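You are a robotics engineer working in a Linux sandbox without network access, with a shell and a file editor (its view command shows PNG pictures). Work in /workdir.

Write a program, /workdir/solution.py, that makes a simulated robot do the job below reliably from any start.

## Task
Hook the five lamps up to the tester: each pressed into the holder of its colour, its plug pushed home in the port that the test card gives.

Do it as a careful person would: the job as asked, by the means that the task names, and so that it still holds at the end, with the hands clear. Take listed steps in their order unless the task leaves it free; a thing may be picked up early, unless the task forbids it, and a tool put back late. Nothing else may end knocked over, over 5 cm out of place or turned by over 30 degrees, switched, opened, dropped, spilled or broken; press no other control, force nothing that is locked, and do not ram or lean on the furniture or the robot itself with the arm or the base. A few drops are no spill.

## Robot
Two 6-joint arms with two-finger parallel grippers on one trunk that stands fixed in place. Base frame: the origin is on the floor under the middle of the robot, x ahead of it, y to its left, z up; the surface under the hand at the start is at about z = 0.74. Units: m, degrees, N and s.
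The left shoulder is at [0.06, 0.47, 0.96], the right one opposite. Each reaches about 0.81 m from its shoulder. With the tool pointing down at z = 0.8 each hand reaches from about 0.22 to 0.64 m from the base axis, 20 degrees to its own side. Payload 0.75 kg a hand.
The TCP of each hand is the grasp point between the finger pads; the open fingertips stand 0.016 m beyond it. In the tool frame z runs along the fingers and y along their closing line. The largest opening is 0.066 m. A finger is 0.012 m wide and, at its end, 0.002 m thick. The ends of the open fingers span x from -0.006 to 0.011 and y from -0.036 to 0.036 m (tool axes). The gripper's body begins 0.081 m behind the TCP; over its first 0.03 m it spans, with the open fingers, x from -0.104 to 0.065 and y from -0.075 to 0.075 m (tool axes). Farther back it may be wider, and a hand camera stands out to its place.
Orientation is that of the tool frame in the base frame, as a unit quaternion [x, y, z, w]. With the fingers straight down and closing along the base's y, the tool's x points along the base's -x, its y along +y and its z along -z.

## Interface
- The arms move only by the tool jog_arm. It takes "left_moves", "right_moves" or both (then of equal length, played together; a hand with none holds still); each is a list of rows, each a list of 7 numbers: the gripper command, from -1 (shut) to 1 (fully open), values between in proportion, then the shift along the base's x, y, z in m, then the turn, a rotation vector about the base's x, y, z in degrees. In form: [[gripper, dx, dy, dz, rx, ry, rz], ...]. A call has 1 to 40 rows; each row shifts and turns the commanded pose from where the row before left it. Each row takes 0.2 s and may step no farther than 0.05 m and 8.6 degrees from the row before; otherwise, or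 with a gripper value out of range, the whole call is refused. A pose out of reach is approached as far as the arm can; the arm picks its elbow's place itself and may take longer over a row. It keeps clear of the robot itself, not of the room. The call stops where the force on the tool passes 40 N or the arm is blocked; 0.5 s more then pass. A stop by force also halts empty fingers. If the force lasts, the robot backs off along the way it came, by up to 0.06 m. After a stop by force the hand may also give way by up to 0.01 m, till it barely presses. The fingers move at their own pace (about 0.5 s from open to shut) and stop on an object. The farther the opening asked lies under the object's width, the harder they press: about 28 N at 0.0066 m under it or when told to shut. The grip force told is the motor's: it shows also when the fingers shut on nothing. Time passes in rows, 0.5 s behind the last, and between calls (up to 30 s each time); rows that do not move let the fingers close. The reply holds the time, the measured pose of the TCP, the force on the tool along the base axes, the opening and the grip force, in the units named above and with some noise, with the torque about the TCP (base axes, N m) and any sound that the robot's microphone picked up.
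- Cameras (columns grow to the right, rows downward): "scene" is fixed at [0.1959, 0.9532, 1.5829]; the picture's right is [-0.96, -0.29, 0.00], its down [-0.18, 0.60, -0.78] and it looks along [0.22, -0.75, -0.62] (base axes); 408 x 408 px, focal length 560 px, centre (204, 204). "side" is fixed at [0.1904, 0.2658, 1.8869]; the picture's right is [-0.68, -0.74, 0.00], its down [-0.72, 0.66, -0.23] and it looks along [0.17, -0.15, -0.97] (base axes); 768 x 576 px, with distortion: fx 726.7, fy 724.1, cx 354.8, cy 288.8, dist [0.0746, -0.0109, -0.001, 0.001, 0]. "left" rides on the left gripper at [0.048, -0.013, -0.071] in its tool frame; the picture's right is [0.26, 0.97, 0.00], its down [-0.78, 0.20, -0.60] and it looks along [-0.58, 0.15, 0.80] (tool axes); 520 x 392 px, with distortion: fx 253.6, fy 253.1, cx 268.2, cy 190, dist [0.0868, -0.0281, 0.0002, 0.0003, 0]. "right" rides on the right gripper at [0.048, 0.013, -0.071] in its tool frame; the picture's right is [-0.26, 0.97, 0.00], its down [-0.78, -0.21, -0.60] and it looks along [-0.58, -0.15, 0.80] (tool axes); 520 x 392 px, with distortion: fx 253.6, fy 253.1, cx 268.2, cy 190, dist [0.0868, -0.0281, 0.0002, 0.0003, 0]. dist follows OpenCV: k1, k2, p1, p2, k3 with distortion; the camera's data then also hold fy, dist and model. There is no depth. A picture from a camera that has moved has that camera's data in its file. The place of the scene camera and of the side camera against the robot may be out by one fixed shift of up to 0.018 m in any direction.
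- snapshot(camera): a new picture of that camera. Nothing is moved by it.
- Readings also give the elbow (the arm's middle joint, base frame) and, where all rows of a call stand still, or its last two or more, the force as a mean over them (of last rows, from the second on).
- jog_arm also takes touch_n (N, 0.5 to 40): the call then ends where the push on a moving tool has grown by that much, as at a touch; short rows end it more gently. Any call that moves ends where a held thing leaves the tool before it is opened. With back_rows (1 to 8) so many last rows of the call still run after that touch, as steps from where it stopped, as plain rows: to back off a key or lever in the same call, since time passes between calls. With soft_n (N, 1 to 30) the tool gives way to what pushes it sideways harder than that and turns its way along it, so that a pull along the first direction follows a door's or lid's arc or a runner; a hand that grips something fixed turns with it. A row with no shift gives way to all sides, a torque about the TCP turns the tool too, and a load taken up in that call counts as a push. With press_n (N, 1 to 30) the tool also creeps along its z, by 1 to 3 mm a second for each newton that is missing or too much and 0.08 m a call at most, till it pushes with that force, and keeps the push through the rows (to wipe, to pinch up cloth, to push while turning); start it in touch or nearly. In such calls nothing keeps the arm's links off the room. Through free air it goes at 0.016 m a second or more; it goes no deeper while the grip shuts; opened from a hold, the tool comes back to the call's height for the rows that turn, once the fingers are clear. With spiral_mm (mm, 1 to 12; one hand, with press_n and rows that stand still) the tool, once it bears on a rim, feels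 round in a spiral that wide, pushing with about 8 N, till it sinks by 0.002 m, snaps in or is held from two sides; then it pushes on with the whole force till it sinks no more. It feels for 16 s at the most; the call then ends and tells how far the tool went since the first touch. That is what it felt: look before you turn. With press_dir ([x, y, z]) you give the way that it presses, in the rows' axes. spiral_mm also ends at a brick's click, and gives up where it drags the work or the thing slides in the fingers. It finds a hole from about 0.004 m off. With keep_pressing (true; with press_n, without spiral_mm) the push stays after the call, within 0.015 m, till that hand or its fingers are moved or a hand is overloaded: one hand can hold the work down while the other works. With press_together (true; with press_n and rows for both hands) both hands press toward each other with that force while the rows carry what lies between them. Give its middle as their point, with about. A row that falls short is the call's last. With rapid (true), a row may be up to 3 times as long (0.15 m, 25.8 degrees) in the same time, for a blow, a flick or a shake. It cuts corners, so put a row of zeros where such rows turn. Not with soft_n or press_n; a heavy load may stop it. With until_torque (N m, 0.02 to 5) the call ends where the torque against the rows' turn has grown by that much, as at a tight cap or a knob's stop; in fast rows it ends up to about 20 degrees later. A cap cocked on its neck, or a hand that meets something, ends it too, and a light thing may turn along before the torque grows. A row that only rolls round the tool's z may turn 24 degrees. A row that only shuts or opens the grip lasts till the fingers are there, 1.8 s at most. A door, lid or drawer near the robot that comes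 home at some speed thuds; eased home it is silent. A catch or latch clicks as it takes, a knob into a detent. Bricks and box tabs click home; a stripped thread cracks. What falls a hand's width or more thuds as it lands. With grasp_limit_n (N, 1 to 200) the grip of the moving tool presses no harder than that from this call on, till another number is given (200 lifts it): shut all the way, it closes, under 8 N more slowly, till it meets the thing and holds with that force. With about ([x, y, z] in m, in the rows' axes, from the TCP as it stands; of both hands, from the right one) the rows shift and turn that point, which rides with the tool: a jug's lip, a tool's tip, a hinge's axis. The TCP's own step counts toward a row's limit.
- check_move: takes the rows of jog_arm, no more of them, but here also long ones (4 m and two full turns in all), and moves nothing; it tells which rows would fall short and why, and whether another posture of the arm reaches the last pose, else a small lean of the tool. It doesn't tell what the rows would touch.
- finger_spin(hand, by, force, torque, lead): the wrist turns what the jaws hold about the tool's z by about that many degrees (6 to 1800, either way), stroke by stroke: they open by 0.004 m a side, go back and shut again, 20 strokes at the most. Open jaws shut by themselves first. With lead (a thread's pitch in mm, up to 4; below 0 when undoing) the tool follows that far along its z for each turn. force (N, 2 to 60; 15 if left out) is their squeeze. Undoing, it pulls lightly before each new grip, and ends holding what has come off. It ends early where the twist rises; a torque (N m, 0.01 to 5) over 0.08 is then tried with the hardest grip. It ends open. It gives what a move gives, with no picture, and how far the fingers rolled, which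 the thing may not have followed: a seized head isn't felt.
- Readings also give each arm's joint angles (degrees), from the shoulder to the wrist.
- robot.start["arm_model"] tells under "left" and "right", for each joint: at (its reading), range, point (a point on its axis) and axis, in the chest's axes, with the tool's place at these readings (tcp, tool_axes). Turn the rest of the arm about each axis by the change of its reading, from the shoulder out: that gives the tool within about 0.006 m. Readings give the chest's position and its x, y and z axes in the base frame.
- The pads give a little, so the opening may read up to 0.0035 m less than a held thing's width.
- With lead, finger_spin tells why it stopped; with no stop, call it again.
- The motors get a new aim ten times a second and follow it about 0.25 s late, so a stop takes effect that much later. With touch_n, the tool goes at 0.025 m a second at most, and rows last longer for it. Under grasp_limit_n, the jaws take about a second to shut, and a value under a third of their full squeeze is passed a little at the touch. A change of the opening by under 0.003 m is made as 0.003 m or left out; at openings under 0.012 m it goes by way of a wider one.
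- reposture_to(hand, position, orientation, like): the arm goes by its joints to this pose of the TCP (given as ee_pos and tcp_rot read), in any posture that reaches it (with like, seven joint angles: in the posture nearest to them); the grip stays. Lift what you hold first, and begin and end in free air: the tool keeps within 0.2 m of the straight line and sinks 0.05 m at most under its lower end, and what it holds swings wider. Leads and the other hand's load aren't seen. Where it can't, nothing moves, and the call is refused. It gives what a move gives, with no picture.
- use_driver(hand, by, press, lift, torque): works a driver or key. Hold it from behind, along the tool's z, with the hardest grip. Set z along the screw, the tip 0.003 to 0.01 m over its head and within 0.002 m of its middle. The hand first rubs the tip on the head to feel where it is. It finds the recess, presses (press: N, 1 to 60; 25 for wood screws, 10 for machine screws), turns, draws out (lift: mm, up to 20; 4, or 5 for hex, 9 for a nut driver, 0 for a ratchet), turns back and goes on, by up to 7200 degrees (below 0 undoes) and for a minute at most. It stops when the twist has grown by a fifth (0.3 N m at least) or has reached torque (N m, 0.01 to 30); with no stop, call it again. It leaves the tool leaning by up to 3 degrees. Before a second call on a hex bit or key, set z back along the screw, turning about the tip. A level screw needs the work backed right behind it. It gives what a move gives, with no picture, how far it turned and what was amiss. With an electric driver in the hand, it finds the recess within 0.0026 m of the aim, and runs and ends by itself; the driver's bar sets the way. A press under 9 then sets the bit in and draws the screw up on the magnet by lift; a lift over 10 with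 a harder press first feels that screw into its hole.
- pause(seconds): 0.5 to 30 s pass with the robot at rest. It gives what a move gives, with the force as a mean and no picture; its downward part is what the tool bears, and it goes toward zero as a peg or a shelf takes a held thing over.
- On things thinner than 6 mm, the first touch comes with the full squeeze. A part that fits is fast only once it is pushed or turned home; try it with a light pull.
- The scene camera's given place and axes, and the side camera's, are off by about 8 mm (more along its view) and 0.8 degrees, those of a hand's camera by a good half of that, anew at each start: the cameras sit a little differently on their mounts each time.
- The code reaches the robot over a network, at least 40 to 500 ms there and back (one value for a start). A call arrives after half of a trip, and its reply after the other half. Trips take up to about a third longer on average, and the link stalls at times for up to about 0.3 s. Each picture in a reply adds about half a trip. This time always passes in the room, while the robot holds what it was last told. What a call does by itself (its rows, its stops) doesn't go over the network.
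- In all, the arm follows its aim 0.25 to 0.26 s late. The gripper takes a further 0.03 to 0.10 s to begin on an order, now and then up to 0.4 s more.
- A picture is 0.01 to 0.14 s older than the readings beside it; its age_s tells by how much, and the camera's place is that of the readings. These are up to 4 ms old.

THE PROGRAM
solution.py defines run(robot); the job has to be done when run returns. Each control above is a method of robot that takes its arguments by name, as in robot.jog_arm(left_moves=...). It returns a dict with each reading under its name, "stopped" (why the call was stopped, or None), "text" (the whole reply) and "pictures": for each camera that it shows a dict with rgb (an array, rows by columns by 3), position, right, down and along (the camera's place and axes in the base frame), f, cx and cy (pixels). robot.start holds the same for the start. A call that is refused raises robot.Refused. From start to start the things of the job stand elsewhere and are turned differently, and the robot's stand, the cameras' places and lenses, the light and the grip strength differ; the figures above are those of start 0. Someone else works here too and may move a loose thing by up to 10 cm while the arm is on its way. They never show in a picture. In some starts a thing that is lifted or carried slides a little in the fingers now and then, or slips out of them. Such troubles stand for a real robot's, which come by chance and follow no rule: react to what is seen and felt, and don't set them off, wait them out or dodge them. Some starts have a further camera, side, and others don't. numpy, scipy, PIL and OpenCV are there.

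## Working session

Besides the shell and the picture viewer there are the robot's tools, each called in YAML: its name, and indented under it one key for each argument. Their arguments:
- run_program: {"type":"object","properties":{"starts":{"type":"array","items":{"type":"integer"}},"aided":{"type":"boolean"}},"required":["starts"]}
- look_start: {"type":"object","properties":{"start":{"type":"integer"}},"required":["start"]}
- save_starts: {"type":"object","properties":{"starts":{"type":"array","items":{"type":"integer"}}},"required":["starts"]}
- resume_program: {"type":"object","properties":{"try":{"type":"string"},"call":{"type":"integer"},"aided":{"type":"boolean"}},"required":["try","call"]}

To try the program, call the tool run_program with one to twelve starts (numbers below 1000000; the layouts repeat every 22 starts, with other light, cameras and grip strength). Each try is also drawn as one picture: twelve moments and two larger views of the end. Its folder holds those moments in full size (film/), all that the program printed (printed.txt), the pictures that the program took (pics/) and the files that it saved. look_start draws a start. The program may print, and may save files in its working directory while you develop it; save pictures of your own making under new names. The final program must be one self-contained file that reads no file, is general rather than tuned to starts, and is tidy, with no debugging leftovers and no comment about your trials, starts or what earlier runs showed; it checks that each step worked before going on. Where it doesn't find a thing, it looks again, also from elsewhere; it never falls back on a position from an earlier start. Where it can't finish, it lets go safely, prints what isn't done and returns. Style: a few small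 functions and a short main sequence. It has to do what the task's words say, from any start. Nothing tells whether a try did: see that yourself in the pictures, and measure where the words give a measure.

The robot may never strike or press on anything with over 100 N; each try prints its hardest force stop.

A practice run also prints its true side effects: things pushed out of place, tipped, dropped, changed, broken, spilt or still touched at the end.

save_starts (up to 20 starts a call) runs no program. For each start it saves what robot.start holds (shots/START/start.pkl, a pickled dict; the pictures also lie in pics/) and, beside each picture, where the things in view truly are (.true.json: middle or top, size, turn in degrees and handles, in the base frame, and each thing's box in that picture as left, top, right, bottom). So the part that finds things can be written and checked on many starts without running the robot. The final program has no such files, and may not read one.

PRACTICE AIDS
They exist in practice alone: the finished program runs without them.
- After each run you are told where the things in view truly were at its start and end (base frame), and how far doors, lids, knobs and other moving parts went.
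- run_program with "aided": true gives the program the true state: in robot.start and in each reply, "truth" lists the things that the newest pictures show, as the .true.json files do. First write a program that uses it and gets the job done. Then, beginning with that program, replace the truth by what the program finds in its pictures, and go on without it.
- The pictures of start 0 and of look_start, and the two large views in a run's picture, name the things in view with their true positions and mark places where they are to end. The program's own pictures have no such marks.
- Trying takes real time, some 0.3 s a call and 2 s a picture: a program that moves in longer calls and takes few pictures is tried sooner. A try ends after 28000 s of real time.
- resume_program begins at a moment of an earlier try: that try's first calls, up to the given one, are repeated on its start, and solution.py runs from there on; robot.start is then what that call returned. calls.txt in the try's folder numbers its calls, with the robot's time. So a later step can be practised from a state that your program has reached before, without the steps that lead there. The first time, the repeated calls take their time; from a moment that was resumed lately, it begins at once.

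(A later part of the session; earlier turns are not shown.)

```bash
cd /workdir; cat w/p4_job.py
```

```text
# ---------------------------------------------------------------- planning

def hand_points(opening):
    """Points along the gripper's outermost edges, in the tool's frame."""
    y = opening / 2
    edges = [([-0.004, y + 0.001, 0.017], [-0.028, y + 0.008, -0.06]), ([0.01, y + 0.002, 0.017], [0.02, y + 0.026, -0.03]),
             ([0.02, y + 0.026, -0.03], [0.02, 0.078, -0.075]), ([0.02, 0.078, -0.075], [-0.035, 0.078, -0.075]),
             ([-0.035, 0.078, -0.075], [-0.11, 0.02, -0.075]), ([0.03, 0.015, -0.055], [0.07, 0.025, -0.07]), ([0.07, 0.025, -0.07], [0.045, 0.03, -0.2])]
    half = np.vstack([np.linspace(a, b, 6) for a, b in edges])
    return np.vstack([half, half * [1, -1, 1]])


def clearance(tools, opening, boxes):
    """The least distance from the hand to the boxes (pose of the middle, half sizes) for each tool pose."""
    points = hand_points(opening) @ tools[:, :3, :3].swapaxes(1, 2) + tools[:, None, :3, 3]
    beyond = np.array([abs(place(inv(M), points)) - half for M, half in boxes])
    return (norm(np.maximum(beyond, 0), axis=3) + np.minimum(beyond.max(3), 0)).min((0, 2))


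def crowding(room, scale):
    return np.exp(np.minimum(-room / scale, 5))


def upright(M):
    return M[2, 0] < -0.7


def in_socket(goal):
    return goal[2, 3] > -0.04


def tip(thing, arm, socket):
    """Where the tip of a held thing's pin is, in a socket's frame."""
    return place(inv(socket) @ arm.pose @ arm.held, thing.PIN * X)


class Move:
    """One hand's way of taking a thing to a goal in the tester's frame: the angle of its grip, and its roll at either end."""

    def __init__(self, cost, arm, goal, angle, pick_roll, put_roll):
        self.cost, self.arm, self.goal, self.angle = cost, arm, goal, angle
        self.pick_roll, self.put_roll = turn('X', pick_roll), turn('X', put_roll)

    def grip(self, thing):
        return self.pick_roll @ thing.grip(self.angle, not upright(thing.pose))


class Job:
    ROLLS = np.arange(-180, 180, 10)

    def __init__(self, robot):
        self.arms = [Arm(robot, side) for side in ('left', 'right')]
        self.lamps, self.plugs = ({colour: kind(colour) for colour in PAINT} for kind in (Lamp, Plug))
        self.things = [*self.lamps.values(), *self.plugs.values()]
        self.tester = self.colours = None

    def obstacles(self, thing=None):
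        """The robot's body, the tester and the lamps other than this thing, as boxes."""
        boxes = [(pose([0, 0, 0.6]), [0.192, 0.6, 0.243])]
        if self.tester is not None:
            boxes.append((self.tester @ pose(-0.0275 * Z), [0.055, 0.13, 0.0275]))
        return boxes + [(lamp.pose @ pose(-0.019 * X), [0.019, 0.0105, 0.0105]) for lamp in self.lamps.values() if lamp is not thing and lamp.pose is not None]

    def other(self, arm):
        return self.arms[arm is self.arms[0]]

    def effort(self, arm, tools, opening, thing=None, margin=0.012):
        """The cost of each tool pose, from the arm's posture and from what is near the hand."""
        busy = self.other(arm).boxes() if self.other(arm).held is not None else []
        return arm.strain(tools) + crowding(clearance(tools, opening, self.obstacles(thing) + busy), margin)

    def grip_costs(self, arm, thing, M, lying):
        """The cost of holding the thing at pose M, for each of its grips and each roll about its axis."""
        rolls = np.array([M @ turn('X', roll) for roll in self.ROLLS])
        tools = (rolls @ np.array([thing.grip(angle, lying) for angle in thing.ANGLES])[:, None]).reshape(-1, 4, 4)
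        table = (pose([0.4, 0, min(TABLE, M[2, 3] - 0.006) - 0.11]), [1, 1, 0.1])
        room = clearance(tools, thing.OPENING, self.obstacles(thing) + [table])
        askew = tools[:, 2, 1] / (0.25 if M[2, 3] < TABLE + 0.018 else 0.7)
        cost = arm.strain(tools) + 0.5 * arm.strain(tools @ back(0.09)) + 0.6 * crowding(room, 0.004) + askew ** 2
        return (cost + 100 * (tools[:, 2, 2] > -0.45)).reshape(len(thing.ANGLES), -1)

    def best_move(self, thing, start, goal, arms=None):
        """The easiest way for one hand to take the thing from a pose to a goal. A lamp's lead should end up towards the robot."""
        liking = np.minimum(list(thing.ANGLES.values()), 50 if in_socket(goal) else 0.3)[:, None, None]
        first, last = self.ROLLS[:, None], self.ROLLS
        twist = upright(start) * ((first / 60) ** 4 + ((last - first) / 70) ** 2) + upright(goal) * (last / 110) ** 2
        corners = 100 * isinstance(thing, Plug) * (first % 90)
        moves = []
        for arm in arms or self.arms:
            pick, put = (self.grip_costs(arm, thing, M, not upright(start)) for M in (start, self.tester @ goal))
            cost = pick[:, :, None] + put[:, None] + liking + twist + corners
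            a, i, j = np.unravel_index(cost.argmin(), cost.shape)
            moves.append(Move(cost.min(), arm, goal, list(thing.ANGLES)[a], self.ROLLS[i], self.ROLLS[j]))
        return min(moves, key=lambda move: move.cost)

    def by_way_of(self, thing, stop):
        """The first of two moves that take a thing home with a stop on the way, at the cost of both."""
        move = self.best_move(thing, thing.pose, stop)
        move.cost += 1 + self.best_move(thing, self.tester @ stop, thing.home).cost
        return move

    def stops(self, thing):
        """Where a thing can be put down for another grip: in a free holder, or on the table in front of the tester."""
        taken = [lamp.seat for lamp in self.lamps.values() if lamp.seat is not None]
        holders = [holder(k) for k in range(5) if isinstance(thing, Lamp) and all(apart(holder(k), seat) > 0.01 for seat in taken)]
        spots = [pose([-0.14, y, thing.WIDTH / 2 - 0.055]) @ turn('Z', yaw) for y in (-0.08, 0, 0.08) for yaw in (-50, 0, 50)]
        return holders + ([] if upright(thing.pose) else spots)

    def plan(self, thing):
        moves = [self.best_move(thing, thing.pose, thing.home)]
        if moves[0].cost > 2:
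            moves += [self.by_way_of(thing, stop) for stop in self.stops(thing)]
        return min(moves, key=lambda move: move.cost)

    def order(self, ports):
        """The order of the colours that leaves a free holder for each hand-over, and few leads hanging over ports still to be used."""
        homes, costs = {colour: k for k, colour in enumerate(self.colours)}, {}
        for (colour, lamp), k in itertools.product(self.lamps.items(), range(5)):
            costs[colour, k] = 0 if lamp.pose is None else (self.best_move(lamp, lamp.pose, lamp.home) if k == homes[colour] else self.by_way_of(lamp, holder(k))).cost

        def cost(order):
            free = [{homes[colour] for colour in order[i:]} for i in range(5)]
            return sum(min(costs[colour, k] for k in empty) + 0.5 * (ports[colour] not in empty) for colour, empty in zip(order, free))
        return min(itertools.permutations(self.colours), key=cost)

    # ------------------------------------------------------------ looking

    def use(self, arm):
        """Sends idle hands other than this one out of the way."""
        for other in self.arms:
            if other is not arm and other.held is None and apart(other.pose, other.rest) > 0.05:
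                other.travel(other.rest, 0.03)
        return arm

    def overlook(self, spot, arms=None, distance=0.18):
        """A picture of a spot, taken by the hand that gets there most easily."""
        leans = grid(np.arange(-75, 76, 15), [0, 10, 20, 30, 40]).reshape(-1, 2)
        tools = np.array([pose(spot) @ leaning(*lean) @ pose([0.04, 0, -distance]) for lean in leans])
        liking = norm((leans - [0, 12]) / [60, 35], axis=1) ** 2
        arm, costs = min(((arm, self.effort(arm, tools, 0.066) + liking) for arm in arms or self.arms), key=lambda item: item[1].min())
        if arm.held is None:
            arm.grip = 1.0
        self.use(arm).travel(tools[costs.argmin()], 0.03)
        return arm.look()

    def see_tester(self, view, doubt):
        """Measures the tester anew, and with it what sits in it; tells whether it shows."""
        model, sigma = tester_model(self.colours), [doubt] * 3 + [doubt / 3] * 3
        M, share = fit(view, model, self.tester, sigma, 0.4)
        guess = spot_tester(view, self.colours)[0] if share < 0.65 else None
        if guess is not None:
            M, _ = max((M, share), fit(view, model, guess, [7, 7, 7, 2, 2, 2], 0.4), key=lambda item: item[1])
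        if M is not None:
            self.tester = M
            for thing in self.things:
                thing.pose = thing.pose if thing.seat is None else M @ thing.seat
        return M is not None

    def find_tester(self, arms=None):
        middle = np.array([0.5, -0.03, TESTER_TOP]) if self.tester is None else self.tester[:3, 3]
        for shift in ([0, 0], [0.06, -0.1], [0.06, 0.1], [-0.05, -0.1], [-0.05, 0.1], [0.1, 0], [-0.1, 0]):
            view = self.overlook(middle + [*shift, 0] + 0.03 * X, arms, 0.22)
            guess, colours = spot_tester(view, self.colours)
            if guess is not None:
                self.tester, self.colours = guess, colours
                if self.see_tester(view, 7):
                    return view
        raise Setback('the tester was not found')

    def read_card(self):
        """The port (from 0) for each colour. The fingers hide part of the card, so its two columns are read from different places."""
        colours = digits = None
        for ahead, side in itertools.product((0.12, 0.07, 0.17), (-0.13, 0.13, -0.2, 0.2, -0.06, 0.06)):
            if (digits if side < 0 else colours) is None:
                view = self.overlook(self.tester[:3, 3] + [ahead, side, 0], distance=0.22)
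                faces = [card_face(view, self.tester, yaw) for yaw in (0, -10, 10, -20, 20)]
                sure, reading = max((read_digits(*face) for face in faces), key=lambda item: item[0])
                digits = digits or (reading if sure > 0.45 else None)
                colours = colours or next(filter(None, (read_dots(*face) for face in faces)), None)
        if not (colours and digits):
            raise Setback('the test card could not be read')
        return dict(zip(colours, digits))

    def see_seated(self, view, thing):
        """Tells whether the thing shows in its socket, and notes whether it is all the way home there."""
        seat = self.tester @ thing.seat
        M, _ = thing.measure(view, seat, [4, 1.5, 1.5, 3, 3, 3])
        if M is not None:
            thing.pose, thing.done = M, apart(thing.seat, thing.home) < 0.001 and abs((inv(seat) @ M)[0, 3]) < 0.004
        return M is not None

    def may_lie(self, thing, view, spots, level, reach):
        """Which of some spots at one level the thing can be at."""
        x, y, _ = place(inv(self.tester), spots).T
        ok = (norm(spots - view.eye, axis=1) < 0.4) & (((abs(x) < 0.065) & (abs(y) < 0.14)) == (level > TESTER_TOP))
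        for lamp in self.lamps.values():
            if isinstance(thing, Plug) and lamp.pose is not None and lamp.colour == thing.colour:
                ok &= (x < 0.08) & (norm(spots - lamp.pose[:3, 3], axis=1) < LEAD + 0.05)
                ok &= norm(np.cross(unit(spots - view.eye), place(lamp.pose, lamp.MIDDLE) - view.eye), axis=1) > 0.025
        return ok if thing.pose is None else ok & (norm(spots - thing.pose[:3, 3], axis=1) < reach)

    def sight(self, view, thing, sure, reach=1.0):
        """Looks for a thing in a picture: in its socket, if it has one, or else within reach of where it was."""
        if thing.seat is not None and self.see_seated(view, thing):
            return True
        last, found = thing.pose, []
        for _, guess in thing.candidates(view, lambda spots, level: self.may_lie(thing, view, spots, level, reach))[:4]:
            if upright(guess) and last is not None and upright(last):
                guess = pose(guess[:3, 3], last[:3, :3])
            M, merit = thing.measure(view, guess, [5, 5, 5, 1, 3, 3] if upright(guess) else [4, 4, 5, 4, 4, 8])
            unlikely = isinstance(thing, Lamp) and not (upright(guess) or thing.handled) or thing.seat is not None
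            found.append((merit - 0.2 * unlikely - (0.25 * apart(guess, last) / reach if last is not None else 0), M))
        merit, M = max(found, key=lambda item: item[0], default=(0, None))
        if merit > sure:
            thing.pose, thing.seat = M, None
        return merit > sure

    def see_held(self, view, thing, arm):
        """Measures how the thing sits in the fingers, where it may have slid or tipped."""
        pivot, fits = pose(thing.STATION * X), []
        for angle in (0, -14, 14, -28, 28):
            fits.append(fit(view, thing.model, arm.pose @ arm.held @ pivot @ turn('Y', angle) @ inv(pivot), [3, 0.4, 2, 1, 5, 1], 0.42))
            if fits[-1][1] > 0.7:
                break
        M, _ = max(fits, key=lambda item: item[1])
        if M is None:
            raise Setback(f'the {thing.name} does not show in the fingers')
        arm.held = inv(arm.pose) @ M

    def survey(self):
        """Looks over the table until each lamp has shown, and where the plugs lie."""
        y = self.tester[1, 3]
        first = [[0.57, y - 0.27], [0.3, y - 0.15], [0.3, y + 0.2], [0.57, y + 0.3]]
        for i, spot in enumerate(first + sorted(AREA, key=lambda spot: abs(spot[0] - 0.55))):
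            if i >= len(first) and all(lamp.pose is not None for lamp in self.lamps.values()):
                return
            view = self.overlook([*spot, TABLE + 0.02], distance=0.22)
            for thing in self.things:
                if thing.pose is None:
                    self.sight(view, thing, 0.95)

    def find(self, thing):
        """Looks for a thing where it should be, then farther and farther away and with less and less demand; tells whether it showed."""
        lamp = self.lamps[thing.colour]
        expected = self.tester[:2, 3] - [0.2, 0] if thing.pose is None else thing.pose[:2, 3]
        if thing is not lamp and lamp.pose is not None:
            way = expected - lamp.pose[:2, 3]
            expected = lamp.pose[:2, 3] + unit(way) * min(norm(way), LEAD - 0.06)
        for sure, count in ((0.92, 3), (0.8, 9), (0.65, 18)):
            for spot in [expected] + sorted(AREA, key=lambda spot: norm(spot - expected))[:count]:
                view = self.overlook([*spot, TABLE + 0.02])
                self.see_tester(view, 9)
                if self.sight(view, thing, sure):
                    return True
        return False

    # ------------------------------------------------------------ handling

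    def approach(self, thing, opening):
        """Brings a hand to where it can take the thing, and plans anew on what it sees from there."""
        move = self.plan(thing)
        for attempt in range(5):
            if move.cost > 12:
                raise Setback(f'no hand can get at the {thing.name}')
            arm = self.use(move.arm)
            arm.grip = opening / 0.033 - 1
            arm.travel(thing.pose @ move.grip(thing) @ back(0.09))
            view = arm.look()
            self.see_tester(view, 7)
            if not self.sight(view, thing, 0.55, 0.15):
                raise Setback(f'the {thing.name} is not where it was')
            for lamp in self.lamps.values():
                if lamp is not thing and lamp.seat is None and lamp.pose is not None and apart(lamp.pose, thing.pose) < 0.15:
                    self.sight(view, lamp, 0.85, 0.15)
            move = self.best_move(thing, thing.pose, move.goal, [arm])
            if move.cost > 2 + 2 * attempt:
                move = self.plan(thing)
            step = gap(arm.pose, thing.pose @ move.grip(thing) @ back(0.09))
            if move.arm is arm and norm(step[:3]) < 0.045 + 0.02 * attempt and norm(step[3:]) < 0.5 + 0.25 * attempt:
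                return move
        raise Setback(f'the {thing.name} could not be made out')

    def pick(self, thing, move):
        arm, grip = move.arm, move.grip(thing)
        run_up = arm.run_up((thing.pose @ grip)[:3, 2], 0.014)
        arm.land(thing.pose @ grip @ back(0.033), run_up, 0.006)
        M, _ = fit(arm.look(), thing.model, thing.pose, [4, 4, 4, 1, 2, 2] if upright(thing.pose) else [4, 4, 4, 2, 2, 5])
        if M is None:
            raise Setback(f'the {thing.name} does not show from near by')
        thing.pose, thing.handled = M, True
        if arm.land(M @ grip, run_up, 0.0018) > 0.009:
            raise Setback(f'the fingers did not get round the {thing.name}')
        arm.set_opening(0)
        if abs(arm.opening + 0.001 - thing.WIDTH) > 0.003:
            raise Setback(f'the {thing.name} was not gripped')
        grip = inv(move.pick_roll) @ grip
        grip[[0, 2], 3] = (inv(M @ move.pick_roll) @ arm.pose)[[0, 2], 3]
        arm.held = inv(grip)

    def lift(self, thing, move):
        """Draws the thing out of its socket or off the table. A lamp whose plug lies too near the robot then tows it clear."""
        arm, plug = move.arm, self.plugs[thing.colour]
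        arm.jog(split(-0.045 * thing.pose[:3, 0] if upright(thing.pose) or thing.seat is not None else 0.045 * Z, 0.008))
        thing.seat = None
        if thing is not plug and plug.pose is not None and plug.pose[0, 3] < 0.245:
            arm.travel(pose([0.53, plug.pose[1, 3], 1.0], (self.tester @ move.goal @ move.put_roll @ inv(arm.held))[:3, :3]), 0.03)
            plug.pose[0, 3] = 0.28

    def aim(self, thing, move, distance):
        """The tool's pose that has the pin this far before its socket."""
        return self.tester @ move.goal @ move.put_roll @ pose(-(thing.PIN + distance) * X) @ inv(move.arm.held)

    def carry(self, thing, move):
        """Carries the thing to a place from which the hand can see all of the tester."""
        arm = move.arm
        for _ in range(3):
            arm.travel(pose(place(self.tester, [-0.015, move.goal[1, 3], 0]), self.aim(thing, move, 0)[:3, :3]) @ back(0.12))
            view, before = arm.look(), self.tester
            if not self.see_tester(view, 8):
                self.find_tester([arm])
            elif apart(before, self.tester) < 0.035:
                return self.see_held(view, thing, arm)
        raise Setback('the tester could not be made out')

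    def close_in(self, thing, move):
        """Goes down to where the pin and its socket can be measured together, which for a plug is a little above the port.
        The readings' error changes on the way down, and will go on changing like that for the rest of it."""
        arm, height, far = move.arm, move.arm.pose[2, 3], self.tester @ move.goal
        arm.go(pose(0.035 * Z) @ self.aim(thing, move, 0.02), 0.02)
        run_up = arm.run_up(far[:3, 0], 0.006)
        for distance in (0.015, 0.006, 0.006, 0.006):
            lookout = pose(thing.RAISE * Z) @ self.aim(thing, move, distance)
            if arm.strain(lookout[None])[0] > 3:
                raise Setback(f'the {thing.name} sits askew in the fingers')
            arm.land(lookout, run_up, 0.003)
            view = arm.look()
            if not self.see_tester(view, 6 if distance > 0.01 else 2.5):
                raise Setback('the tester does not show from near by')
            self.see_held(view, thing, arm)
            step = gap(arm.pose, pose(thing.RAISE * Z) @ self.aim(thing, move, 0.006))
            if distance < 0.01 and norm(step[:3]) < 0.004 and norm(step[3:]) < np.radians(3):
                break
        self.tester = pose(gap(far, self.tester @ move.goal)[:3] * thing.RAISE / (height - arm.pose[2, 3])) @ self.tester
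        return run_up

    def line_up(self, thing, move, beside):
        """Brings the pin just before its socket, or as far beside that as asked."""
        self.carry(thing, move)
        run_up, socket = self.close_in(thing, move), self.tester @ move.goal
        for _ in range(4):
            miss = np.r_[-0.002, beside] - tip(thing, move.arm, socket)
            if norm(miss * [0.5, 1, 1]) > 0.001:
                move.arm.step(socket[:3, :3] @ miss * (1 if norm(miss) > 0.0015 else 0.7), run_up)

    def hold_down(self, arm, y):
        """Sets a hand's shut fingertips on the tester's top, as near to the line y as it can, and bears down."""
        if self.see_tester(self.overlook(place(self.tester, [0, y / 2 + arm.shoulder[1] / 8, 0]), [arm]), 9):
            spots = grid([-0.033, 0.035], np.arange(-0.108, 0.11, 0.012), [0]).reshape(-1, 3)
            outward = heading(place(self.tester, y * Y) - arm.shoulder)
            leans = [leaning(outward + yaw, tilt) @ turn('Z', roll) @ back(0.017) for yaw, tilt, roll in grid([-20, 0, 20], [15, 25, 35, 45, 55], [-80, -40, 0, 40, 80]).reshape(-1, 3)]
            tools = np.array([pose(spot + 0.012 * Z) @ leans for spot in place(self.tester, spots)]).reshape(-1, 4, 4)
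            costs = self.effort(arm, tools, 0, margin=0.005) + np.repeat(abs(spots[:, 1] - y) / 0.08 + 0.2 * (spots[:, 0] < 0), len(leans))
            if costs.min() > 8:
                raise Setback('the other hand cannot reach the tester')
            arm.grip = -1.0
            arm.travel(pose(0.03 * Z) @ tools[costs.argmin()])
            if arm.land(tools[costs.argmin()], arm.run_up(-Z, 0.006), 0.004) < 0.012:
                arm.bear(-16 * Z, -0.012 * Z)

    @contextlib.contextmanager
    def steadied(self, arm, y):
        """The tester would slide under a plug's push, so this hand holds it down meanwhile."""
        with contextlib.suppress(Setback):
            self.hold_down(arm, y)
        yield
        with contextlib.suppress(Setback):
            arm.bear(0 * Z, 0.03 * Z)
            arm.travel(arm.rest, 0.03)

    def press_home(self, thing, arm, socket):
        """Pushes harder step by step, till the thing snaps in or the hand has gone too far for that."""
        aimed = 0.006
        with contextlib.suppress(Setback):
            while not arm.snapped and norm(arm.push) < 30 and tip(thing, arm, socket)[0] < thing.PIN + 0.009:
                gone = max(tip(thing, arm, socket)[0] - aimed, 0)
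                arm.bear(arm.push + 2.5 * socket[:3, 0], gone * socket[:3, 0])
                aimed += gone
            arm.bear(0 * X)

    def push(self, thing, move):
        """Moves the pin in gently, and on till it snaps if this is the thing's home; tells whether that worked."""
        arm, socket, home = move.arm, self.tester @ move.goal, move.goal is thing.home
        arm.snapped = False
        arm.jog(split(0.008 * socket[:3, 0], 0.003))
        arm.bear(4.5 * socket[:3, 0])
        entered = tip(thing, arm, socket)[0] > 0.0042
        if entered and home and not arm.snapped:
            with contextlib.nullcontext() if upright(socket) else self.steadied(self.other(arm), move.goal[1, 3]):
                self.press_home(thing, arm, socket)
        else:
            arm.bear(0 * X)
        return arm.snapped or entered and not home

    def let_go(self, arm):
        arm.held = None
        if arm.grip == -1:
            arm.set_opening(arm.opening + 0.016)
        arm.jog(split(gap(arm.pose, arm.pose @ back(0.06)), 0.015))

    def set_down(self, thing, arm, goal, turns=(0,)):
        """Sets the thing down near a goal in front of the tester, where the table is bare and it can be taken again."""
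        view = self.overlook(place(self.tester, goal[:3, 3]), [arm])
        self.see_tester(view, 9)
        options = grid(np.arange(-0.04, 0.041, 0.02), np.arange(-0.08, 0.081, 0.02), turns).reshape(-1, 3)
        places = np.array([self.tester @ pose(goal[:3, 3] + [x, y, 0]) @ turn('Z', yaw) @ pose(R=goal[:3, :3]) for x, y, yaw in options])
        around = grid(*2 * [np.linspace(-0.027, 0.027, 19)], [0]).reshape(-1, 3)
        costs = 6 * view.at(view.marks(), (places @ pose(thing.MIDDLE))[:, None, :3, 3] + around).mean(1) + norm(options[:, :2], axis=1) / 0.15
        costs += self.effort(arm, places @ inv(arm.held), arm.opening, thing, 0.005)
        M = places[min(np.argsort(costs)[:10], key=lambda i: costs[i] + self.best_move(thing, places[i], thing.home).cost / 2)]
        arm.travel(pose(0.03 * Z) @ M @ inv(arm.held))
        arm.land(pose(0.005 * Z) @ M @ inv(arm.held), arm.run_up(-Z, 0.006), 0.003)
        thing.pose = pointing(M[:3, 3], M[:3, 0])
        self.let_go(arm)

    def put(self, thing, move):
        """Puts the thing down on the table or into a socket, as the move's goal is."""
        if not in_socket(move.goal):
            return self.set_down(thing, move.arm, move.goal @ move.put_roll)
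        for beside in 0.001 * (thing.BEST_AIM + np.array([[0, 0], [0, 0], [-1.2, -0.5], [1.2, -0.5], [0, 1.2]])):
            self.line_up(thing, move, beside)
            if self.push(thing, move):
                thing.seat = move.goal @ move.put_roll @ (inv(move.pick_roll) if upright(move.goal) else np.eye(4))
                thing.pose, thing.done = self.tester @ thing.seat, move.goal is thing.home
                return self.let_go(move.arm)
            move.arm.jog(split(-0.032 * (self.tester @ move.goal)[:3, 0], 0.008))
        raise Setback(f'the {thing.name} did not go into its socket')

    def recover(self, thing):
        """After a setback, sets down what is still held and takes the hands away."""
        for arm in self.arms:
            if arm.held is not None:
                M = arm.pose @ arm.held
                thing.pose, thing.seat = pose([*M[:2, 3], TABLE]), None
                with contextlib.suppress(Setback):
                    if arm.opening > 0.006:
                        arm.jog(split(-0.025 * M[:3, 0], 0.008))
                        self.set_down(thing, arm, pose([-0.14, arm.shoulder[1] / 12, -0.043], (inv(self.tester) @ M)[:3, :3]), (-40, -20, 0, 20, 40))
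            with contextlib.suppress(Setback):
                if arm.held is not None or arm.pose[2, 3] < CLEAR - 0.07:
                    self.let_go(arm)

    def mount(self, thing):
        """Takes a thing home, in as many moves and attempts as that needs."""
        lost = isinstance(thing, Plug) or thing.pose is None or thing.handled
        for attempt in range(8):
            try:
                if thing.done or lost and not self.find(thing) or thing.done:
                    return
                move = self.approach(thing, thing.OPENING - 0.006 * (attempt % 3 == 2))
                self.pick(thing, move)
                self.lift(thing, move)
                self.put(thing, move)
                lost = False
            except Setback as setback:
                print(f'{setback}; trying again')
                self.recover(thing)
                lost = True

    def check(self):
        """Takes back the mark 'done' from each thing that doesn't show at home, from any of several places."""
        doubted = [thing for thing in self.things if thing.done]
        for spot in ([-0.07, 0.06, 0], [-0.07, -0.06, 0], [-0.11, 0, 0], [-0.02, 0.12, 0], [-0.02, -0.12, 0]):
            if doubted:
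                view = self.overlook(place(self.tester, spot), distance=0.15)
                if not self.see_tester(view, 9):
                    view = self.find_tester()
                doubted = [thing for thing in doubted if not (self.see_seated(view, thing) and thing.done)]
        for thing in doubted:
            thing.done = False


AREA = list(grid([0.25, 0.37, 0.49, 0.61], np.arange(-0.45, 0.46, 0.15)).reshape(-1, 2))


def run(robot):
    job = Job(robot)
    try:
        job.find_tester()
        ports = job.read_card()
        for k, colour in enumerate(job.colours):
            job.lamps[colour].home, job.plugs[colour].home = holder(k), port(ports[colour])
        job.survey()
        order = job.order(ports)
        for _ in range(2):
            for colour in order:
                job.mount(job.lamps[colour])
                if job.lamps[colour].done:
                    job.mount(job.plugs[colour])
            job.check()
            if all(thing.done for thing in job.things):
                break
    except Setback as setback:
        print(setback)
    with contextlib.suppress(Setback):
        job.use(None)
    missing = [thing.name for thing in job.things if not thing.done]
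    print('Not done: ' + ', '.join(missing) if missing else 'All five lamps are hooked up.')
```

```bash
cd /workdir; cat w/p1_see.py; cat w/ls.py w/lg.py
```

```text
"""Hooks five lamps up to the tester: each lamp into the holder of its colour, then its plug into the port on the card.

Everything is found with the hand cameras and measured anew by the hand that works on it, because the arms'
readings are only good locally. Poses are 4 x 4 matrices in the base frame. A lamp's or plug's own frame has
its origin where the pin leaves the body, and the pin points along x; a socket's frame is that of the thing at home in it.
"""
import contextlib
import itertools

import cv2
import numpy as np
from scipy.optimize import linear_sum_assignment
from scipy.spatial.transform import Rotation

X, Y, Z = np.eye(3)
inv, norm = np.linalg.inv, np.linalg.norm

TABLE, RACK_TOP, TESTER_TOP, CLEAR = 0.74, 0.762, 0.795, 0.91
PITCH, LEAD = 0.048, 0.35
PAINT = {'orange': np.array([245, 150, 35.]), 'red': np.array([200, 40, 40.]), 'white': np.array([225, 232, 235.]),
         'blue': np.array([40, 90, 215.]), 'green': np.array([40, 160, 70.])}
PALEST = {'orange': 0.58, 'red': 0.4, 'blue': 0.48, 'green': 0.3}
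CASE, DARK, ANY = np.array([85, 98, 118.]), -np.ones(3), np.zeros(3)
FINGER_HULLS = [np.array([[0.0095, -0.001, 0.017], [-0.003, -0.001, 0.017], [-0.03, 0.006, -0.06], [0.0095, 0.003, 0.017], [0.0185, 0.023, -0.03], [0, 0.023, -0.06]]),
                np.array([[0.017, 0.019, -0.027], [0.017, 0.041, -0.027], [-0.03, 0.006, -0.06], [-0.03, 0.041, -0.04]])]


# ---------------------------------------------------------------- geometry

def pose(p=(0, 0, 0), R=np.eye(3)):
    M = np.eye(4)
    M[:3, :3], M[:3, 3] = R, p
    return M


def turn(axes, *degrees):
    return pose(R=Rotation.from_euler(axes, np.squeeze(degrees), degrees=True).as_matrix())


def nudge(x):
    return pose(x[:3], Rotation.from_rotvec(x[3:]).as_matrix())


def gap(A, B):
    """The shift and the rotation vector (base axes) that lead from pose A to pose B."""
    return np.r_[B[:3, 3] - A[:3, 3], Rotation.from_matrix(B[:3, :3] @ A[:3, :3].T).as_rotvec()]


def apart(A, B):
    return norm(A[:3, 3] - B[:3, 3])


def place(M, points):
    return np.asarray(points) @ M[:3, :3].T + M[:3, 3]


def unit(v):
    return v / np.maximum(norm(v, axis=-1, keepdims=True), 1e-12)


def heading(v):
    return np.degrees(np.arctan2(v[1], v[0]))


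def grid(*axes):
    return np.stack(np.meshgrid(*axes, indexing='ij'), -1)


def ramp(value, zero, one):
    return np.clip((value - zero) / (one - zero), 0, 1)


def leaning(yaw, tilt):
    """A tool that points down, with its tip tilted towards the heading yaw and its camera behind."""
    return turn('ZY', yaw, 180 - tilt)


def back(distance):
    return pose(-distance * Z)


def pointing(p, axis):
    """The pose at p whose x lies along the axis and whose y is level."""
    side = unit(np.cross(Z if abs(axis[2]) < 0.7 else X, axis))
    return pose(p, np.c_[axis, side, np.cross(axis, side)])


# ---------------------------------------------------------------- pictures

def sample(image, uv):
    flat = np.ascontiguousarray(uv, np.float32).reshape(-1, 2)
    rows = np.resize(flat, (len(flat) // 1000 + 1, 1000, 2))
    values = cv2.remap(image, rows, None, cv2.INTER_LINEAR, borderMode=cv2.BORDER_REPLICATE)
    return values.reshape(-1, *image.shape[2:])[:len(flat)].reshape(uv.shape[:-1] + image.shape[2:])


def tint(colour):
    return ANY if colour == 'white' else PAINT[colour] - PAINT[colour].mean()


def likeness(rgb, colour):
    """How much colours look like a paint or like the tester's 'case', from 0 to 1."""
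    grey = rgb.mean(-1)
    hue = rgb - grey[..., None]
    richness = norm(hue, axis=-1) / (grey + 5)
    if colour == 'case':
        return ramp((rgb[..., 2] - rgb[..., 0]) / (grey + 5), -0.03, 0.07) * ramp(richness, 0.55, 0.4) * ramp(grey, 160, 135) * ramp(grey, 40, 60)
    if colour == 'white':
        return ramp(richness, 0.25, 0.15) * ramp(grey, 110, 150)
    return ramp(unit(hue) @ unit(tint(colour)), 0.9, 0.96) * ramp(richness - PALEST[colour], 0, 0.2)


def camera_of(picture):
    return pose(picture['position'], Rotation.from_matrix(np.c_[picture['right'], picture['down'], picture['along']]).as_matrix())


class View:
    """A hand camera's picture, with the camera's pose and the part of it that the fingers leave free."""

    def __init__(self, picture, camera):
        self.rgb = cv2.GaussianBlur(picture['rgb'].astype(np.float32), (0, 0), 0.7)
        self.camera, self.eye = camera, camera[:3, 3]
        self.f = np.array([picture['f'], picture.get('fy', picture['f'])])
        self.centre = np.array([picture['cx'], picture['cy']])
        self.dist = np.array(picture.get('dist', np.zeros(5)), float)
        self.free = np.ones(self.rgb.shape[:2], np.float32)
        self.free[:3] = self.free[-3:] = self.free[:, :3] = self.free[:, -3:] = 0

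    def project(self, points):
        P = place(inv(self.camera), points)
        xy = P[..., :2] / np.maximum(P[..., 2:], 0.005)
        r2 = np.minimum((xy ** 2).sum(-1, keepdims=True), 2.5)
        k1, k2, p1, p2 = self.dist[:4]
        return (xy * (1 + k1 * r2 + k2 * r2 ** 2 + 2 * (xy @ [[p2], [p1]])) + r2 * [p2, p1]) * self.f + self.centre

    def hide(self, corners):
        cv2.fillConvexPoly(self.free, cv2.convexHull(self.project(corners).round().astype(np.int32)), 0)

    def expose(self):
        self.rgb *= np.clip(190 / np.percentile(self.rgb.mean(2)[self.free > 0], 88), 0.6, 1.6)

    def shows(self, colour):
        """The likeness of each pixel to a colour; hidden ones get a low value."""
        return np.where(self.free > 0, likeness(self.rgb, colour), 0.2).astype(np.float32)

    def marks(self):
        """How much each pixel stands out from its surroundings; hidden ones get a middling value."""
        return np.where(self.free > 0, ramp(norm(self.rgb - cv2.blur(self.rgb, (31, 31)), axis=2), 15, 50), 0.4).astype(np.float32)

    def at(self, image, points):
        return sample(image, self.project(points))


# ---------------------------------------------------------------- fitting outlines

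def edge(points, outward, contrast):
    """Outline samples: place, direction, outward direction, and the colour inside less that outside."""
    n = len(points) - 1
    return np.c_[(points[1:] + points[:-1]) / 2, unit(np.diff(points, axis=0)), np.broadcast_to(outward, (n, 3)), np.tile(unit(contrast), (n, 1))]


def line(a, b, outward, n, contrast):
    return edge(np.linspace(a, b, n + 1), outward, contrast)


def arc(centre, radius, a, b, n, contrast, span=180, outward=None):
    t = np.radians(np.linspace(-span, span, n + 1))
    d = np.outer(np.cos(t), a) + np.outer(np.sin(t), b)
    return edge(centre + radius / np.cos((t[1] - t[0]) / 2) * d, d[1:] + d[:-1] if outward is None else outward, contrast)


def outline(view, model, M):
    """The samples of a model at pose M, with their pixels, their normals and whether they are in sight."""
    E = model(place(inv(M), view.eye))
    uv, along, out = (view.project(place(M, E[:, :3] + d)) for d in (0, 1e-4 * E[:, 3:6], 1e-4 * E[:, 6:9]))
    n = unit((along - uv)[:, ::-1] * [1, -1])
    n *= np.where((n * (out - uv)).sum(1) < 0, -1, 1)[:, None]
    return E, uv, n, sample(view.free, uv) > 0.9


def strength(step, contrast):
    """How well a step in colour suits an edge's contrast; a contrast of zero is suited by any step."""
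    return np.where(contrast.any(-1), (step * contrast).sum(-1), norm(3 * step - 2 * step.mean(-1, keepdims=True), axis=-1))


def search(view, model, guess, sigma):
    """The rough pose, as a nudge of the guess, at which the model's outline shows the most contrast."""
    rng = np.random.default_rng(0)
    x, spread = np.zeros(6), np.diag(sigma ** 2)
    shade = np.log(view.rgb + 15) * 60
    size = norm(sigma[:3]) * view.f[0] / max(apart(view.camera, guess), 0.05)
    for reach in np.geomspace(np.clip(size / 2, 3, 12), 2, 5):
        E, _, n, _ = outline(view, model, guess @ nudge(x))
        xs = rng.multivariate_normal(x, spread, 800)
        uv = view.project(place(guess, E[:, :3] @ Rotation.from_rotvec(xs[:, 3:]).as_matrix().transpose(0, 2, 1) + xs[:, None, :3]))
        score = sum(np.clip(strength(sample(shade, uv - k * n) - sample(shade, uv + k * n), E[:, 9:]), -20, 60) for k in (reach, reach / 3))
        best = xs[np.argsort(-(score * sample(view.free, uv)).sum(1))[:40]]
        x, spread = best[:15].mean(0), 1.5 * np.cov(best.T)
    return x


def nearest_edges(view, uv, n, contrast, reach):
    """How far along its normal each sample's edge lies in the picture (pixels), and how steep it is."""
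    s = np.arange(-reach - 1, reach + 1.01, 0.5)
    profile = sample(view.rgb, uv[:, None] + s[:, None] * n[:, None])
    slope = strength(profile[:, :-2] - profile[:, 2:], contrast[:, None]) * np.maximum(130 / (profile.mean((1, 2)) + 20), 1)[:, None]
    a, b, c = slope[:, :-2], slope[:, 1:-1], slope[:, 2:]
    merit = np.where((b >= a) & (b > c), np.minimum(b, 40) * np.exp(-0.5 * (s[2:-2] / reach) ** 2), 0)
    k, i = np.arange(len(uv)), merit.argmax(1)
    a, b, c = a[k, i], b[k, i], c[k, i]
    return s[2:-2][i] + 0.25 * (a - c) / np.minimum(a - 2 * b + c, -1e-6), b * (merit.max(1) > 0)


def refine(view, model, guess, sigma, x):
    """Draws the outline to the nearest edges. Gives the nudge and how many samples found theirs, of how many in sight."""
    for reach in (5, 3, 2, 2):
        E, uv, n, seen = outline(view, model, guess @ nudge(x))
        offset, slope = nearest_edges(view, uv, n, E[:, 9:], reach)
        found = uv + offset[:, None] * n
        trust = np.minimum(slope / 25, 1) * (seen & (slope > 5))

        def miss(x):
            return ((view.project(place(guess @ nudge(x), E[:, :3])) - found) * n).sum(1)

        J = (np.stack([miss(x + d) for d in 1e-5 * np.eye(6)], 1) - miss(x)[:, None]) / 1e-5
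        for _ in range(3):
            r = miss(x)
            w = 2 * trust / (1 + (3.5 * r / reach) ** 2)
            x = x - np.linalg.solve(J.T @ (J * w[:, None]) + np.diag(sigma ** -2), J.T @ (w * r) + x / sigma ** 2)
    return x, int(((trust > 0) & (abs(miss(x)) < 1.2)).sum()), int(seen.sum())


def fit(view, model, guess, sigma, least=0.5):
    """Lays a model's outline on the picture's edges; sigma is the doubt about the guess (mm and degrees, in its own axes).
    Gives the pose, or None if less than the least share of the outline finds an edge, and that share."""
    sigma = np.r_[np.divide(sigma[:3], 1000), np.radians(sigma[3:])]

    def best(*starts):
        return max((refine(view, model, guess, sigma, x) for x in starts), key=lambda result: result[1] - norm(result[0] / sigma) ** 2)
    x = best(np.zeros(6), search(view, model, guess, sigma))[0]
    nearer = 0.07 * np.r_[place(inv(guess), view.eye) - x[:3], 0, 0, 0]
    x, hits, seen = best(x, x + nearer, x - nearer)
    return guess @ nudge(x) if hits >= max(least * seen, 20) else None, hits / (seen + 5)


def finger_model(opening, origin):
    parts = []
    for s in (-1, 1):
        a, b = np.array([[0.0085, s * (opening / 2 + 0.0006), 0.016], [-0.0016, s * (opening / 2 + 0.0003), 0.0152]]) - origin
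        parts += [line(a, b, [0, -s, 1], 8, DARK), line(a, a + [0.0059, s * 0.0136, -0.03], X, 25, DARK),
                  line(b, b + [-0.018, s * 0.005, -0.05], [-1, -s, 0], 25, DARK)]
    return lambda eye: np.vstack(parts)


# ---------------------------------------------------------------- the tester

def holder(k):
    """The k-th holder from the left in the tester's frame: the middle of its top, x to its back and y to the left."""
    return pose([0, (2 - k) * PITCH, 0.0016]) @ turn('Y', 90)


def port(k):
    return pose([-0.0565, (2 - k) * PITCH, -0.0288])


def tester_model(colours):
    parts = [line([-0.056, -0.125, -0.0542], [-0.056, 0.125, -0.0542], [-1, 0, -1], 60, DARK),
             line([0.0544, -0.125, -0.001], [0.0544, 0.125, -0.001], [1, 0, 1], 30, DARK)]
    for k, colour in enumerate(colours):
        middle = (2 - k) * PITCH * Y
        parts += [arc(middle, 0.01805, X, Y, 28, PAINT[colour] - CASE), arc(middle + 0.0004 * Z, 0.00425, X, Y, 8, DARK)]
    ports = [arc(place(port(k), 0.0011 * X), radius, Y, Z, 12, shade) for k in range(5) for radius, shade in ((0.00296, DARK), (0.00416, -DARK))]

    def model(eye):
        ends = [line([-0.05, s * 0.1292, -0.001], [0.05, s * 0.1292, -0.001], s * Y, 12, DARK) for s in (-1, 1) if s * eye[1] < 0.12]
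        return np.vstack(parts + ends + (ports if eye[0] < -0.1 and eye[2] < 0.15 else []))
    return model


def disc_points(k):
    return arc(holder(k)[:3, 3], 0.013, X, Y, 6, ANY)[:, :3]


def spot_tester(view, colours=None):
    """The pose at which five discs in a row show on the case, and their colours; None if there is none."""
    paints = {colour: view.shows(colour) for colour in PAINT}
    discs = [paints[colour] for colour in colours] if colours else [np.max(list(paints.values()), 0)] * 5
    case, between = view.shows('case'), grid([-0.017, 0.017], PITCH * np.arange(-2.5, 3), [0]).reshape(-1, 3)
    spots = grid(np.arange(0.28, 0.72, 0.004), np.arange(-0.36, 0.36, 0.004), TESTER_TOP + np.array([-0.01, 0, 0.01])).reshape(-1, 1, 3)
    spots = spots[view.at(cv2.blur(case, (25, 25)), spots)[:, 0] > 0.15]
    best, M = 0.25, None
    for yaw in range(-45, 46, 3) if len(spots) else ():
        R = turn('Z', yaw)
        rings = np.array([view.at(discs[k], spots + place(R, disc_points(k))).mean(1) for k in range(5)])
        score = np.sqrt(rings.mean(0) * rings.min(0)) * view.at(case, spots + place(R, between)).mean(1)
        if score.max() > best:
            best, M = score.max(), pose(spots[score.argmax(), 0]) @ R
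    if M is None or colours:
        return M, colours
    match = np.array([[view.at(paints[colour], place(M, disc_points(k))).mean() for colour in PAINT] for k in range(5)])
    rows, order = linear_sum_assignment(-match)
    return (M, [list(PAINT)[i] for i in order]) if match[rows, order].min() > 0.45 else (None, None)


# ---------------------------------------------------------------- lamps and plugs

class Thing:
    """A lamp or a plug. PAINTED, BLACK and their surroundings are points with z towards the camera."""

    def __init__(self, colour):
        self.colour, self.name = colour, f'{colour} {type(self).__name__.lower()}'
        self.pose = self.seat = self.home = None
        self.done = self.handled = False

    def looks(self, view, spots, axis, paint):
        """How well the picture suits this thing with its painted part at each of the spots."""
        towards = view.eye - spots
        up = unit(towards - np.outer(towards @ axis, axis))
        frames = np.stack([np.broadcast_to(axis, up.shape), np.cross(up, axis), up], 1)

        def values(image, points):
            return view.at(image, spots[:, None] + (points - self.MIDDLE).reshape(-1, 3) @ frames)
        painted, beside = values(view.rgb, self.PAINTED).mean(1, keepdims=True), values(view.rgb, self.BY_PAINTED)
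        distinct = ramp(norm(beside - painted, axis=2), 10, 30) * ramp(beside.max(2), 40, 70)
        dark = ramp(values(view.rgb, self.BLACK).mean((1, 2)) / (values(view.rgb, self.BY_BLACK).mean((1, 2)) + 1), 0.85, 0.3)
        alike = values(paint, self.PAINTED).mean(1) - 0.8 * (self.colour != 'white') * values(paint, self.BY_PAINTED).mean(1)
        return np.maximum(alike, 0) ** 2 * distinct.mean(1) ** 2 * dark * values(view.free, self.BLACK).min(1)

    def candidates(self, view, allowed):
        """The likeliest poses of this thing in the picture, with their scores, best first."""
        paint, grey, found = view.shows(self.colour), view.rgb.mean(2), []
        black = ((grey < 0.6 * cv2.blur(grey, (31, 31))) * view.free).astype(np.float32)
        for level, axes in self.RESTS:
            spots = grid(np.arange(0.15, 0.75, 0.002), np.arange(-0.58, 0.58, 0.002), [level])[:, :, 0]
            by_black = cv2.dilate(view.at(black, spots), np.ones((23, 23))) > 0.5
            spots = spots[by_black & (view.at(cv2.blur(paint, (3, 3)), spots) > 0.7)]
            spots = spots[allowed(spots, level)]
            if len(spots):
                scores = np.array([self.looks(view, spots, axis, paint) for axis in axes])
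                for _ in range(3):
                    a, i = np.unravel_index(scores.argmax(), scores.shape)
                    found.append((scores[a, i], pointing(spots[i], axes[a]) @ pose(-self.MIDDLE)))
                    scores[:, norm(spots - spots[i], axis=1) < 0.02] = 0
        return sorted((item for item in found if item[0] > 0.2), key=lambda item: -item[0])

    def measure(self, view, guess, sigma):
        """This thing's pose near the guess, or None if its outline or its colour doesn't show there, and how sure that is (about 1 is sure)."""
        M, share = fit(view, self.model, guess, sigma)
        if M is not None:
            skin = self.MIDDLE + 0.4 * self.WIDTH * unit(place(inv(M), view.eye) * [0, 1, 1]) + np.outer([-0.006, -0.002, 0.002], X)
            if likeness(view.at(view.rgb, place(M, skin)) * 1.3, self.colour).max() > 0.3:
                return M, share + 0.4 * self.looks(view, place(M, [self.MIDDLE]), M[:3, 0], view.shows(self.colour))[0]
        return None, 0

    def grip(self, angle, lying):
        """The tool's pose in this thing's frame, with the pads on its axis, or as much higher as the table demands."""
        G = pose(self.STATION * X) @ leaning(0, angle) @ pose([-0.0025, 0, -0.01])
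        up = np.sign(np.cos(np.radians(angle)))
        lowest = (up * place(G, [[0.011, 0, 0.018], [-0.006, 0, 0.018]])[:, 2]).min()
        return pose(lying * up * max(0.002 - self.WIDTH / 2 - lowest, 0) * Z) @ G


LEVEL_AXES = [turn('Z', yaw)[:3, 0] for yaw in range(0, 360, 12)]


class Lamp(Thing):
    WIDTH, PIN, STATION, OPENING, RAISE, BEST_AIM = 0.021, 0.0137, -0.017, 0.045, 0, [0, -0.7]
    ANGLES = {110: 0.15, 115: 0, 120: 0, 125: 0.03, 130: 0.08, 135: 0.15, 140: 0.25, 145: 0.4, 150: 0.6, 165: 50, 180: 50, 195: 50}
    MIDDLE = -0.029 * X
    PAINTED = grid([-0.033, -0.028], [-0.004, 0, 0.004], [0.005])
    BY_PAINTED = np.r_[grid([-0.034, -0.027], [-0.016, 0.016], [0]).reshape(-1, 3), [[-0.047, 0, 0]]]
    BLACK = grid([-0.015, -0.009, -0.004], [-0.006, 0, 0.006], [0.009])
    BY_BLACK = grid([-0.015, -0.006], [-0.016, 0.016], [0])
    RESTS = [(RACK_TOP + 0.029, [-Z]), (TESTER_TOP + 0.029, [-Z]), (TABLE + 0.0105, LEVEL_AXES), (TESTER_TOP + 0.0105, LEVEL_AXES)]

    def model(self, eye):
        body, dome, neck, crown = 0.0102, 0.00955, -0.02255 * X, -0.02755 * X
        a = unit(eye * [0, 1, 1])
        b, half = np.cross(a, X), np.arccos(min(body / norm(eye[1:]), 1))
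        parts = [arc(0 * X, body, a, b, 20, DARK, np.degrees(half), a + X), arc(neck, dome, a, b, 20, PAINT[self.colour], np.degrees(half), a + X)]
        for s in (-1, 1):
            d = a * np.cos(half) + s * b * np.sin(half)
            parts += [line(body * d, body * d + neck, d, 12, DARK), line(dome * d + neck, dome * d + crown, d, 4, tint(self.colour))]
        if eye[0] > 0.02:
            parts += [line(0.002 * X + 0.003 * d, 0.012 * X + 0.003 * d, d, 8, ANY) for d in (b, -b)]
            parts[0] = arc(0 * X, body, -a, b, 20, DARK, 180 - np.degrees(half))
        e = eye - crown
        k = min(dome / norm(e), 0.9)
        return np.vstack(parts + [arc(crown + k * k * e, dome * np.sqrt(1 - k * k), np.cross(unit(e), b), b, 24, tint(self.colour), 85)])


class Plug(Thing):
    WIDTH, PIN, STATION, OPENING, RAISE, BEST_AIM = 0.012, 0.009, -0.017, 0.027, 0.017, [0, 0.5]
    ANGLES = {20: 0.2, 25: 0.03, 30: 0, 35: 0.2, 40: 0.6, 10: 50, 0: 50, -15: 50, 170: 50, 180: 50, 195: 50, 210: 50}
    MIDDLE = -0.013 * X
    PAINTED = grid([-0.021, -0.016, -0.01, -0.005], [-0.003, 0.003], [0.004])
    BY_PAINTED = np.r_[grid([-0.02, -0.013, -0.006], [-0.013, 0.013], [0]).reshape(-1, 3), [[0.015, 0, 0], [0.019, 0, 0]]]
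    BLACK = np.r_[grid([-0.031, -0.034], [-0.0015, 0.0015], [0.001]).reshape(-1, 3), [[-0.039, 0, 0], [-0.043, 0, 0]]]
    BY_BLACK = grid([-0.04, -0.033], [-0.009, 0.009], [0])
    RESTS = [(TABLE + 0.006, LEVEL_AXES), (TESTER_TOP + 0.006, LEVEL_AXES)]

    def model(self, eye):
        half, rounding, pin = np.array([0.0114, 0.0044, 0.0044]), 0.0015, 0.00225
        eye, parts = eye - self.MIDDLE, []
        for d, corner in itertools.product(np.eye(3), itertools.product((-1, 1), repeat=3)):
            if d @ corner > 0 and (1 - d) @ (eye * corner > half) == 1:
                middle = (1 - d) * corner * half
                out = unit(np.cross(d, eye - middle))
                middle += rounding * out * np.sign(out @ middle)
                parts.append(line(middle - half * d, middle + half * d, middle, 16 if d[0] else 7, tint(self.colour)))
        up = unit(eye * [0, 1, 1])
        side = np.cross(X, up)
        for d in (side, -side):
            parts += [line(-0.013 * X + 0.0039 * d, -0.023 * X + 0.0025 * d, d, 10, DARK), line(0.013 * X + pin * d, 0.0205 * X + pin * d, d, 6, ANY)]
        parts.append(arc(0.0205 * X, pin, np.cross(unit(eye - 0.0205 * X), side), side, 6, ANY, 80))
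        if eye[0] < -0.013:
            parts.append(arc(-0.013 * X, 0.0039, up, side, 10, -PAINT[self.colour], 80, up + X))
        E = np.vstack(parts)
        spans = np.sort((np.array([-half, half])[:, None] - eye) / (E[:, :3] - eye + 1e-12), axis=0)
        E[:, :3] += self.MIDDLE
        return E[spans[0].max(1) > np.minimum(spans[1].min(1), 1)]
"""ls.py RUN [from to]: one line per mount"""
import sys,glob,re
for d in sorted(glob.glob('/workdir/runs/'+sys.argv[1])):
  a,b=(int(sys.argv[2]),int(sys.argv[3])) if len(sys.argv)>3 else (0,99999); print('\n##',d[-11:],end=''); n=''; last=None
  for l in open(d+'/log.txt'):
    try: c=int(l[:4])
    except ValueError: print(l.rstrip()); continue
    t=re.sub(' +',' ',l[10:].strip()); o=None
    if t.startswith('#'): n=t.split()[0]
    if not a<=c<=b: continue
    w=t.split()
    if t.startswith('mount ='): o=f'\n{c}{n} {w[2]} {w[3]}:'
    elif t.startswith('approach'): g=re.search(r'goal \((-?\d+),(-?\d+)',t); o=f"{w[2][0].upper()}{float(w[4]):.1f}/{w[6]}"+('>tab' if int(g[1])<-100 else f'>{3-round(int(g[2])/48)}')
    elif t.startswith('push'): o=w[1]+w[2][:-3]
    elif 'NOT FOUND' in t: o='NOTFOUND'
    elif 'SETBACK' in t: o=n+'!'+' '.join(w[-3:])+';'
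    elif 'out of reach' in t: o='body' if 'body' in t else 'reach'; o=None if last==o else o
    elif t.startswith(('check ->','cpu','Traceback','ABORT','PRINT Not','PRINT All')): o='\n'+str(c)+' '+t
    if o: print(o,end=' '); last=o
"""lg.py RUN [from to [level]]  level 0 key events, 1 + looks & good fits, 2 all"""
import sys,glob,re
for d in sorted(glob.glob('/workdir/runs/'+sys.argv[1])):
  a,b=(int(sys.argv[2]),int(sys.argv[3])) if len(sys.argv)>3 else (0,99999); lv=int(sys.argv[4]) if len(sys.argv)>4 else 0
  n=''
  for l in open(d+'/log.txt'):
    try: c=int(l[:4])
    except ValueError: print(l.rstrip()); continue
    t=re.sub(' +',' ',l[10:].strip())
    if t.startswith('#'): n=t.split()[0]
    if not a<=c<=b or 'joints allow' in t and '|' not in t: continue
    t=re.sub(r"\w+ joints allow[^|]*\|?",'',t)
    t=re.sub(r"stops so far[^|]*\|?",'',t); t=t.replace('(the readings are from after the stop)','').replace('the commanded pose is now the measured one','reset')
    if t.strip()=='>': continue
    if lv<2 and (t.startswith('fit') and 'FAIL' in t and 'tester' not in t): continue
    if lv<2 and t.startswith('shift'): continue
    if lv<1 and (t.startswith(('fit','#','land','plan','see_held','see_seated','pick','find_tester','read_card','survey','recover','mount (done','> heard: snap','order')) or t=='pick' or re.match(r'(find \w+ \w+|press \d+ N)$',t)): continue
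    print(c,n if lv<1 else '',t[:170])
```

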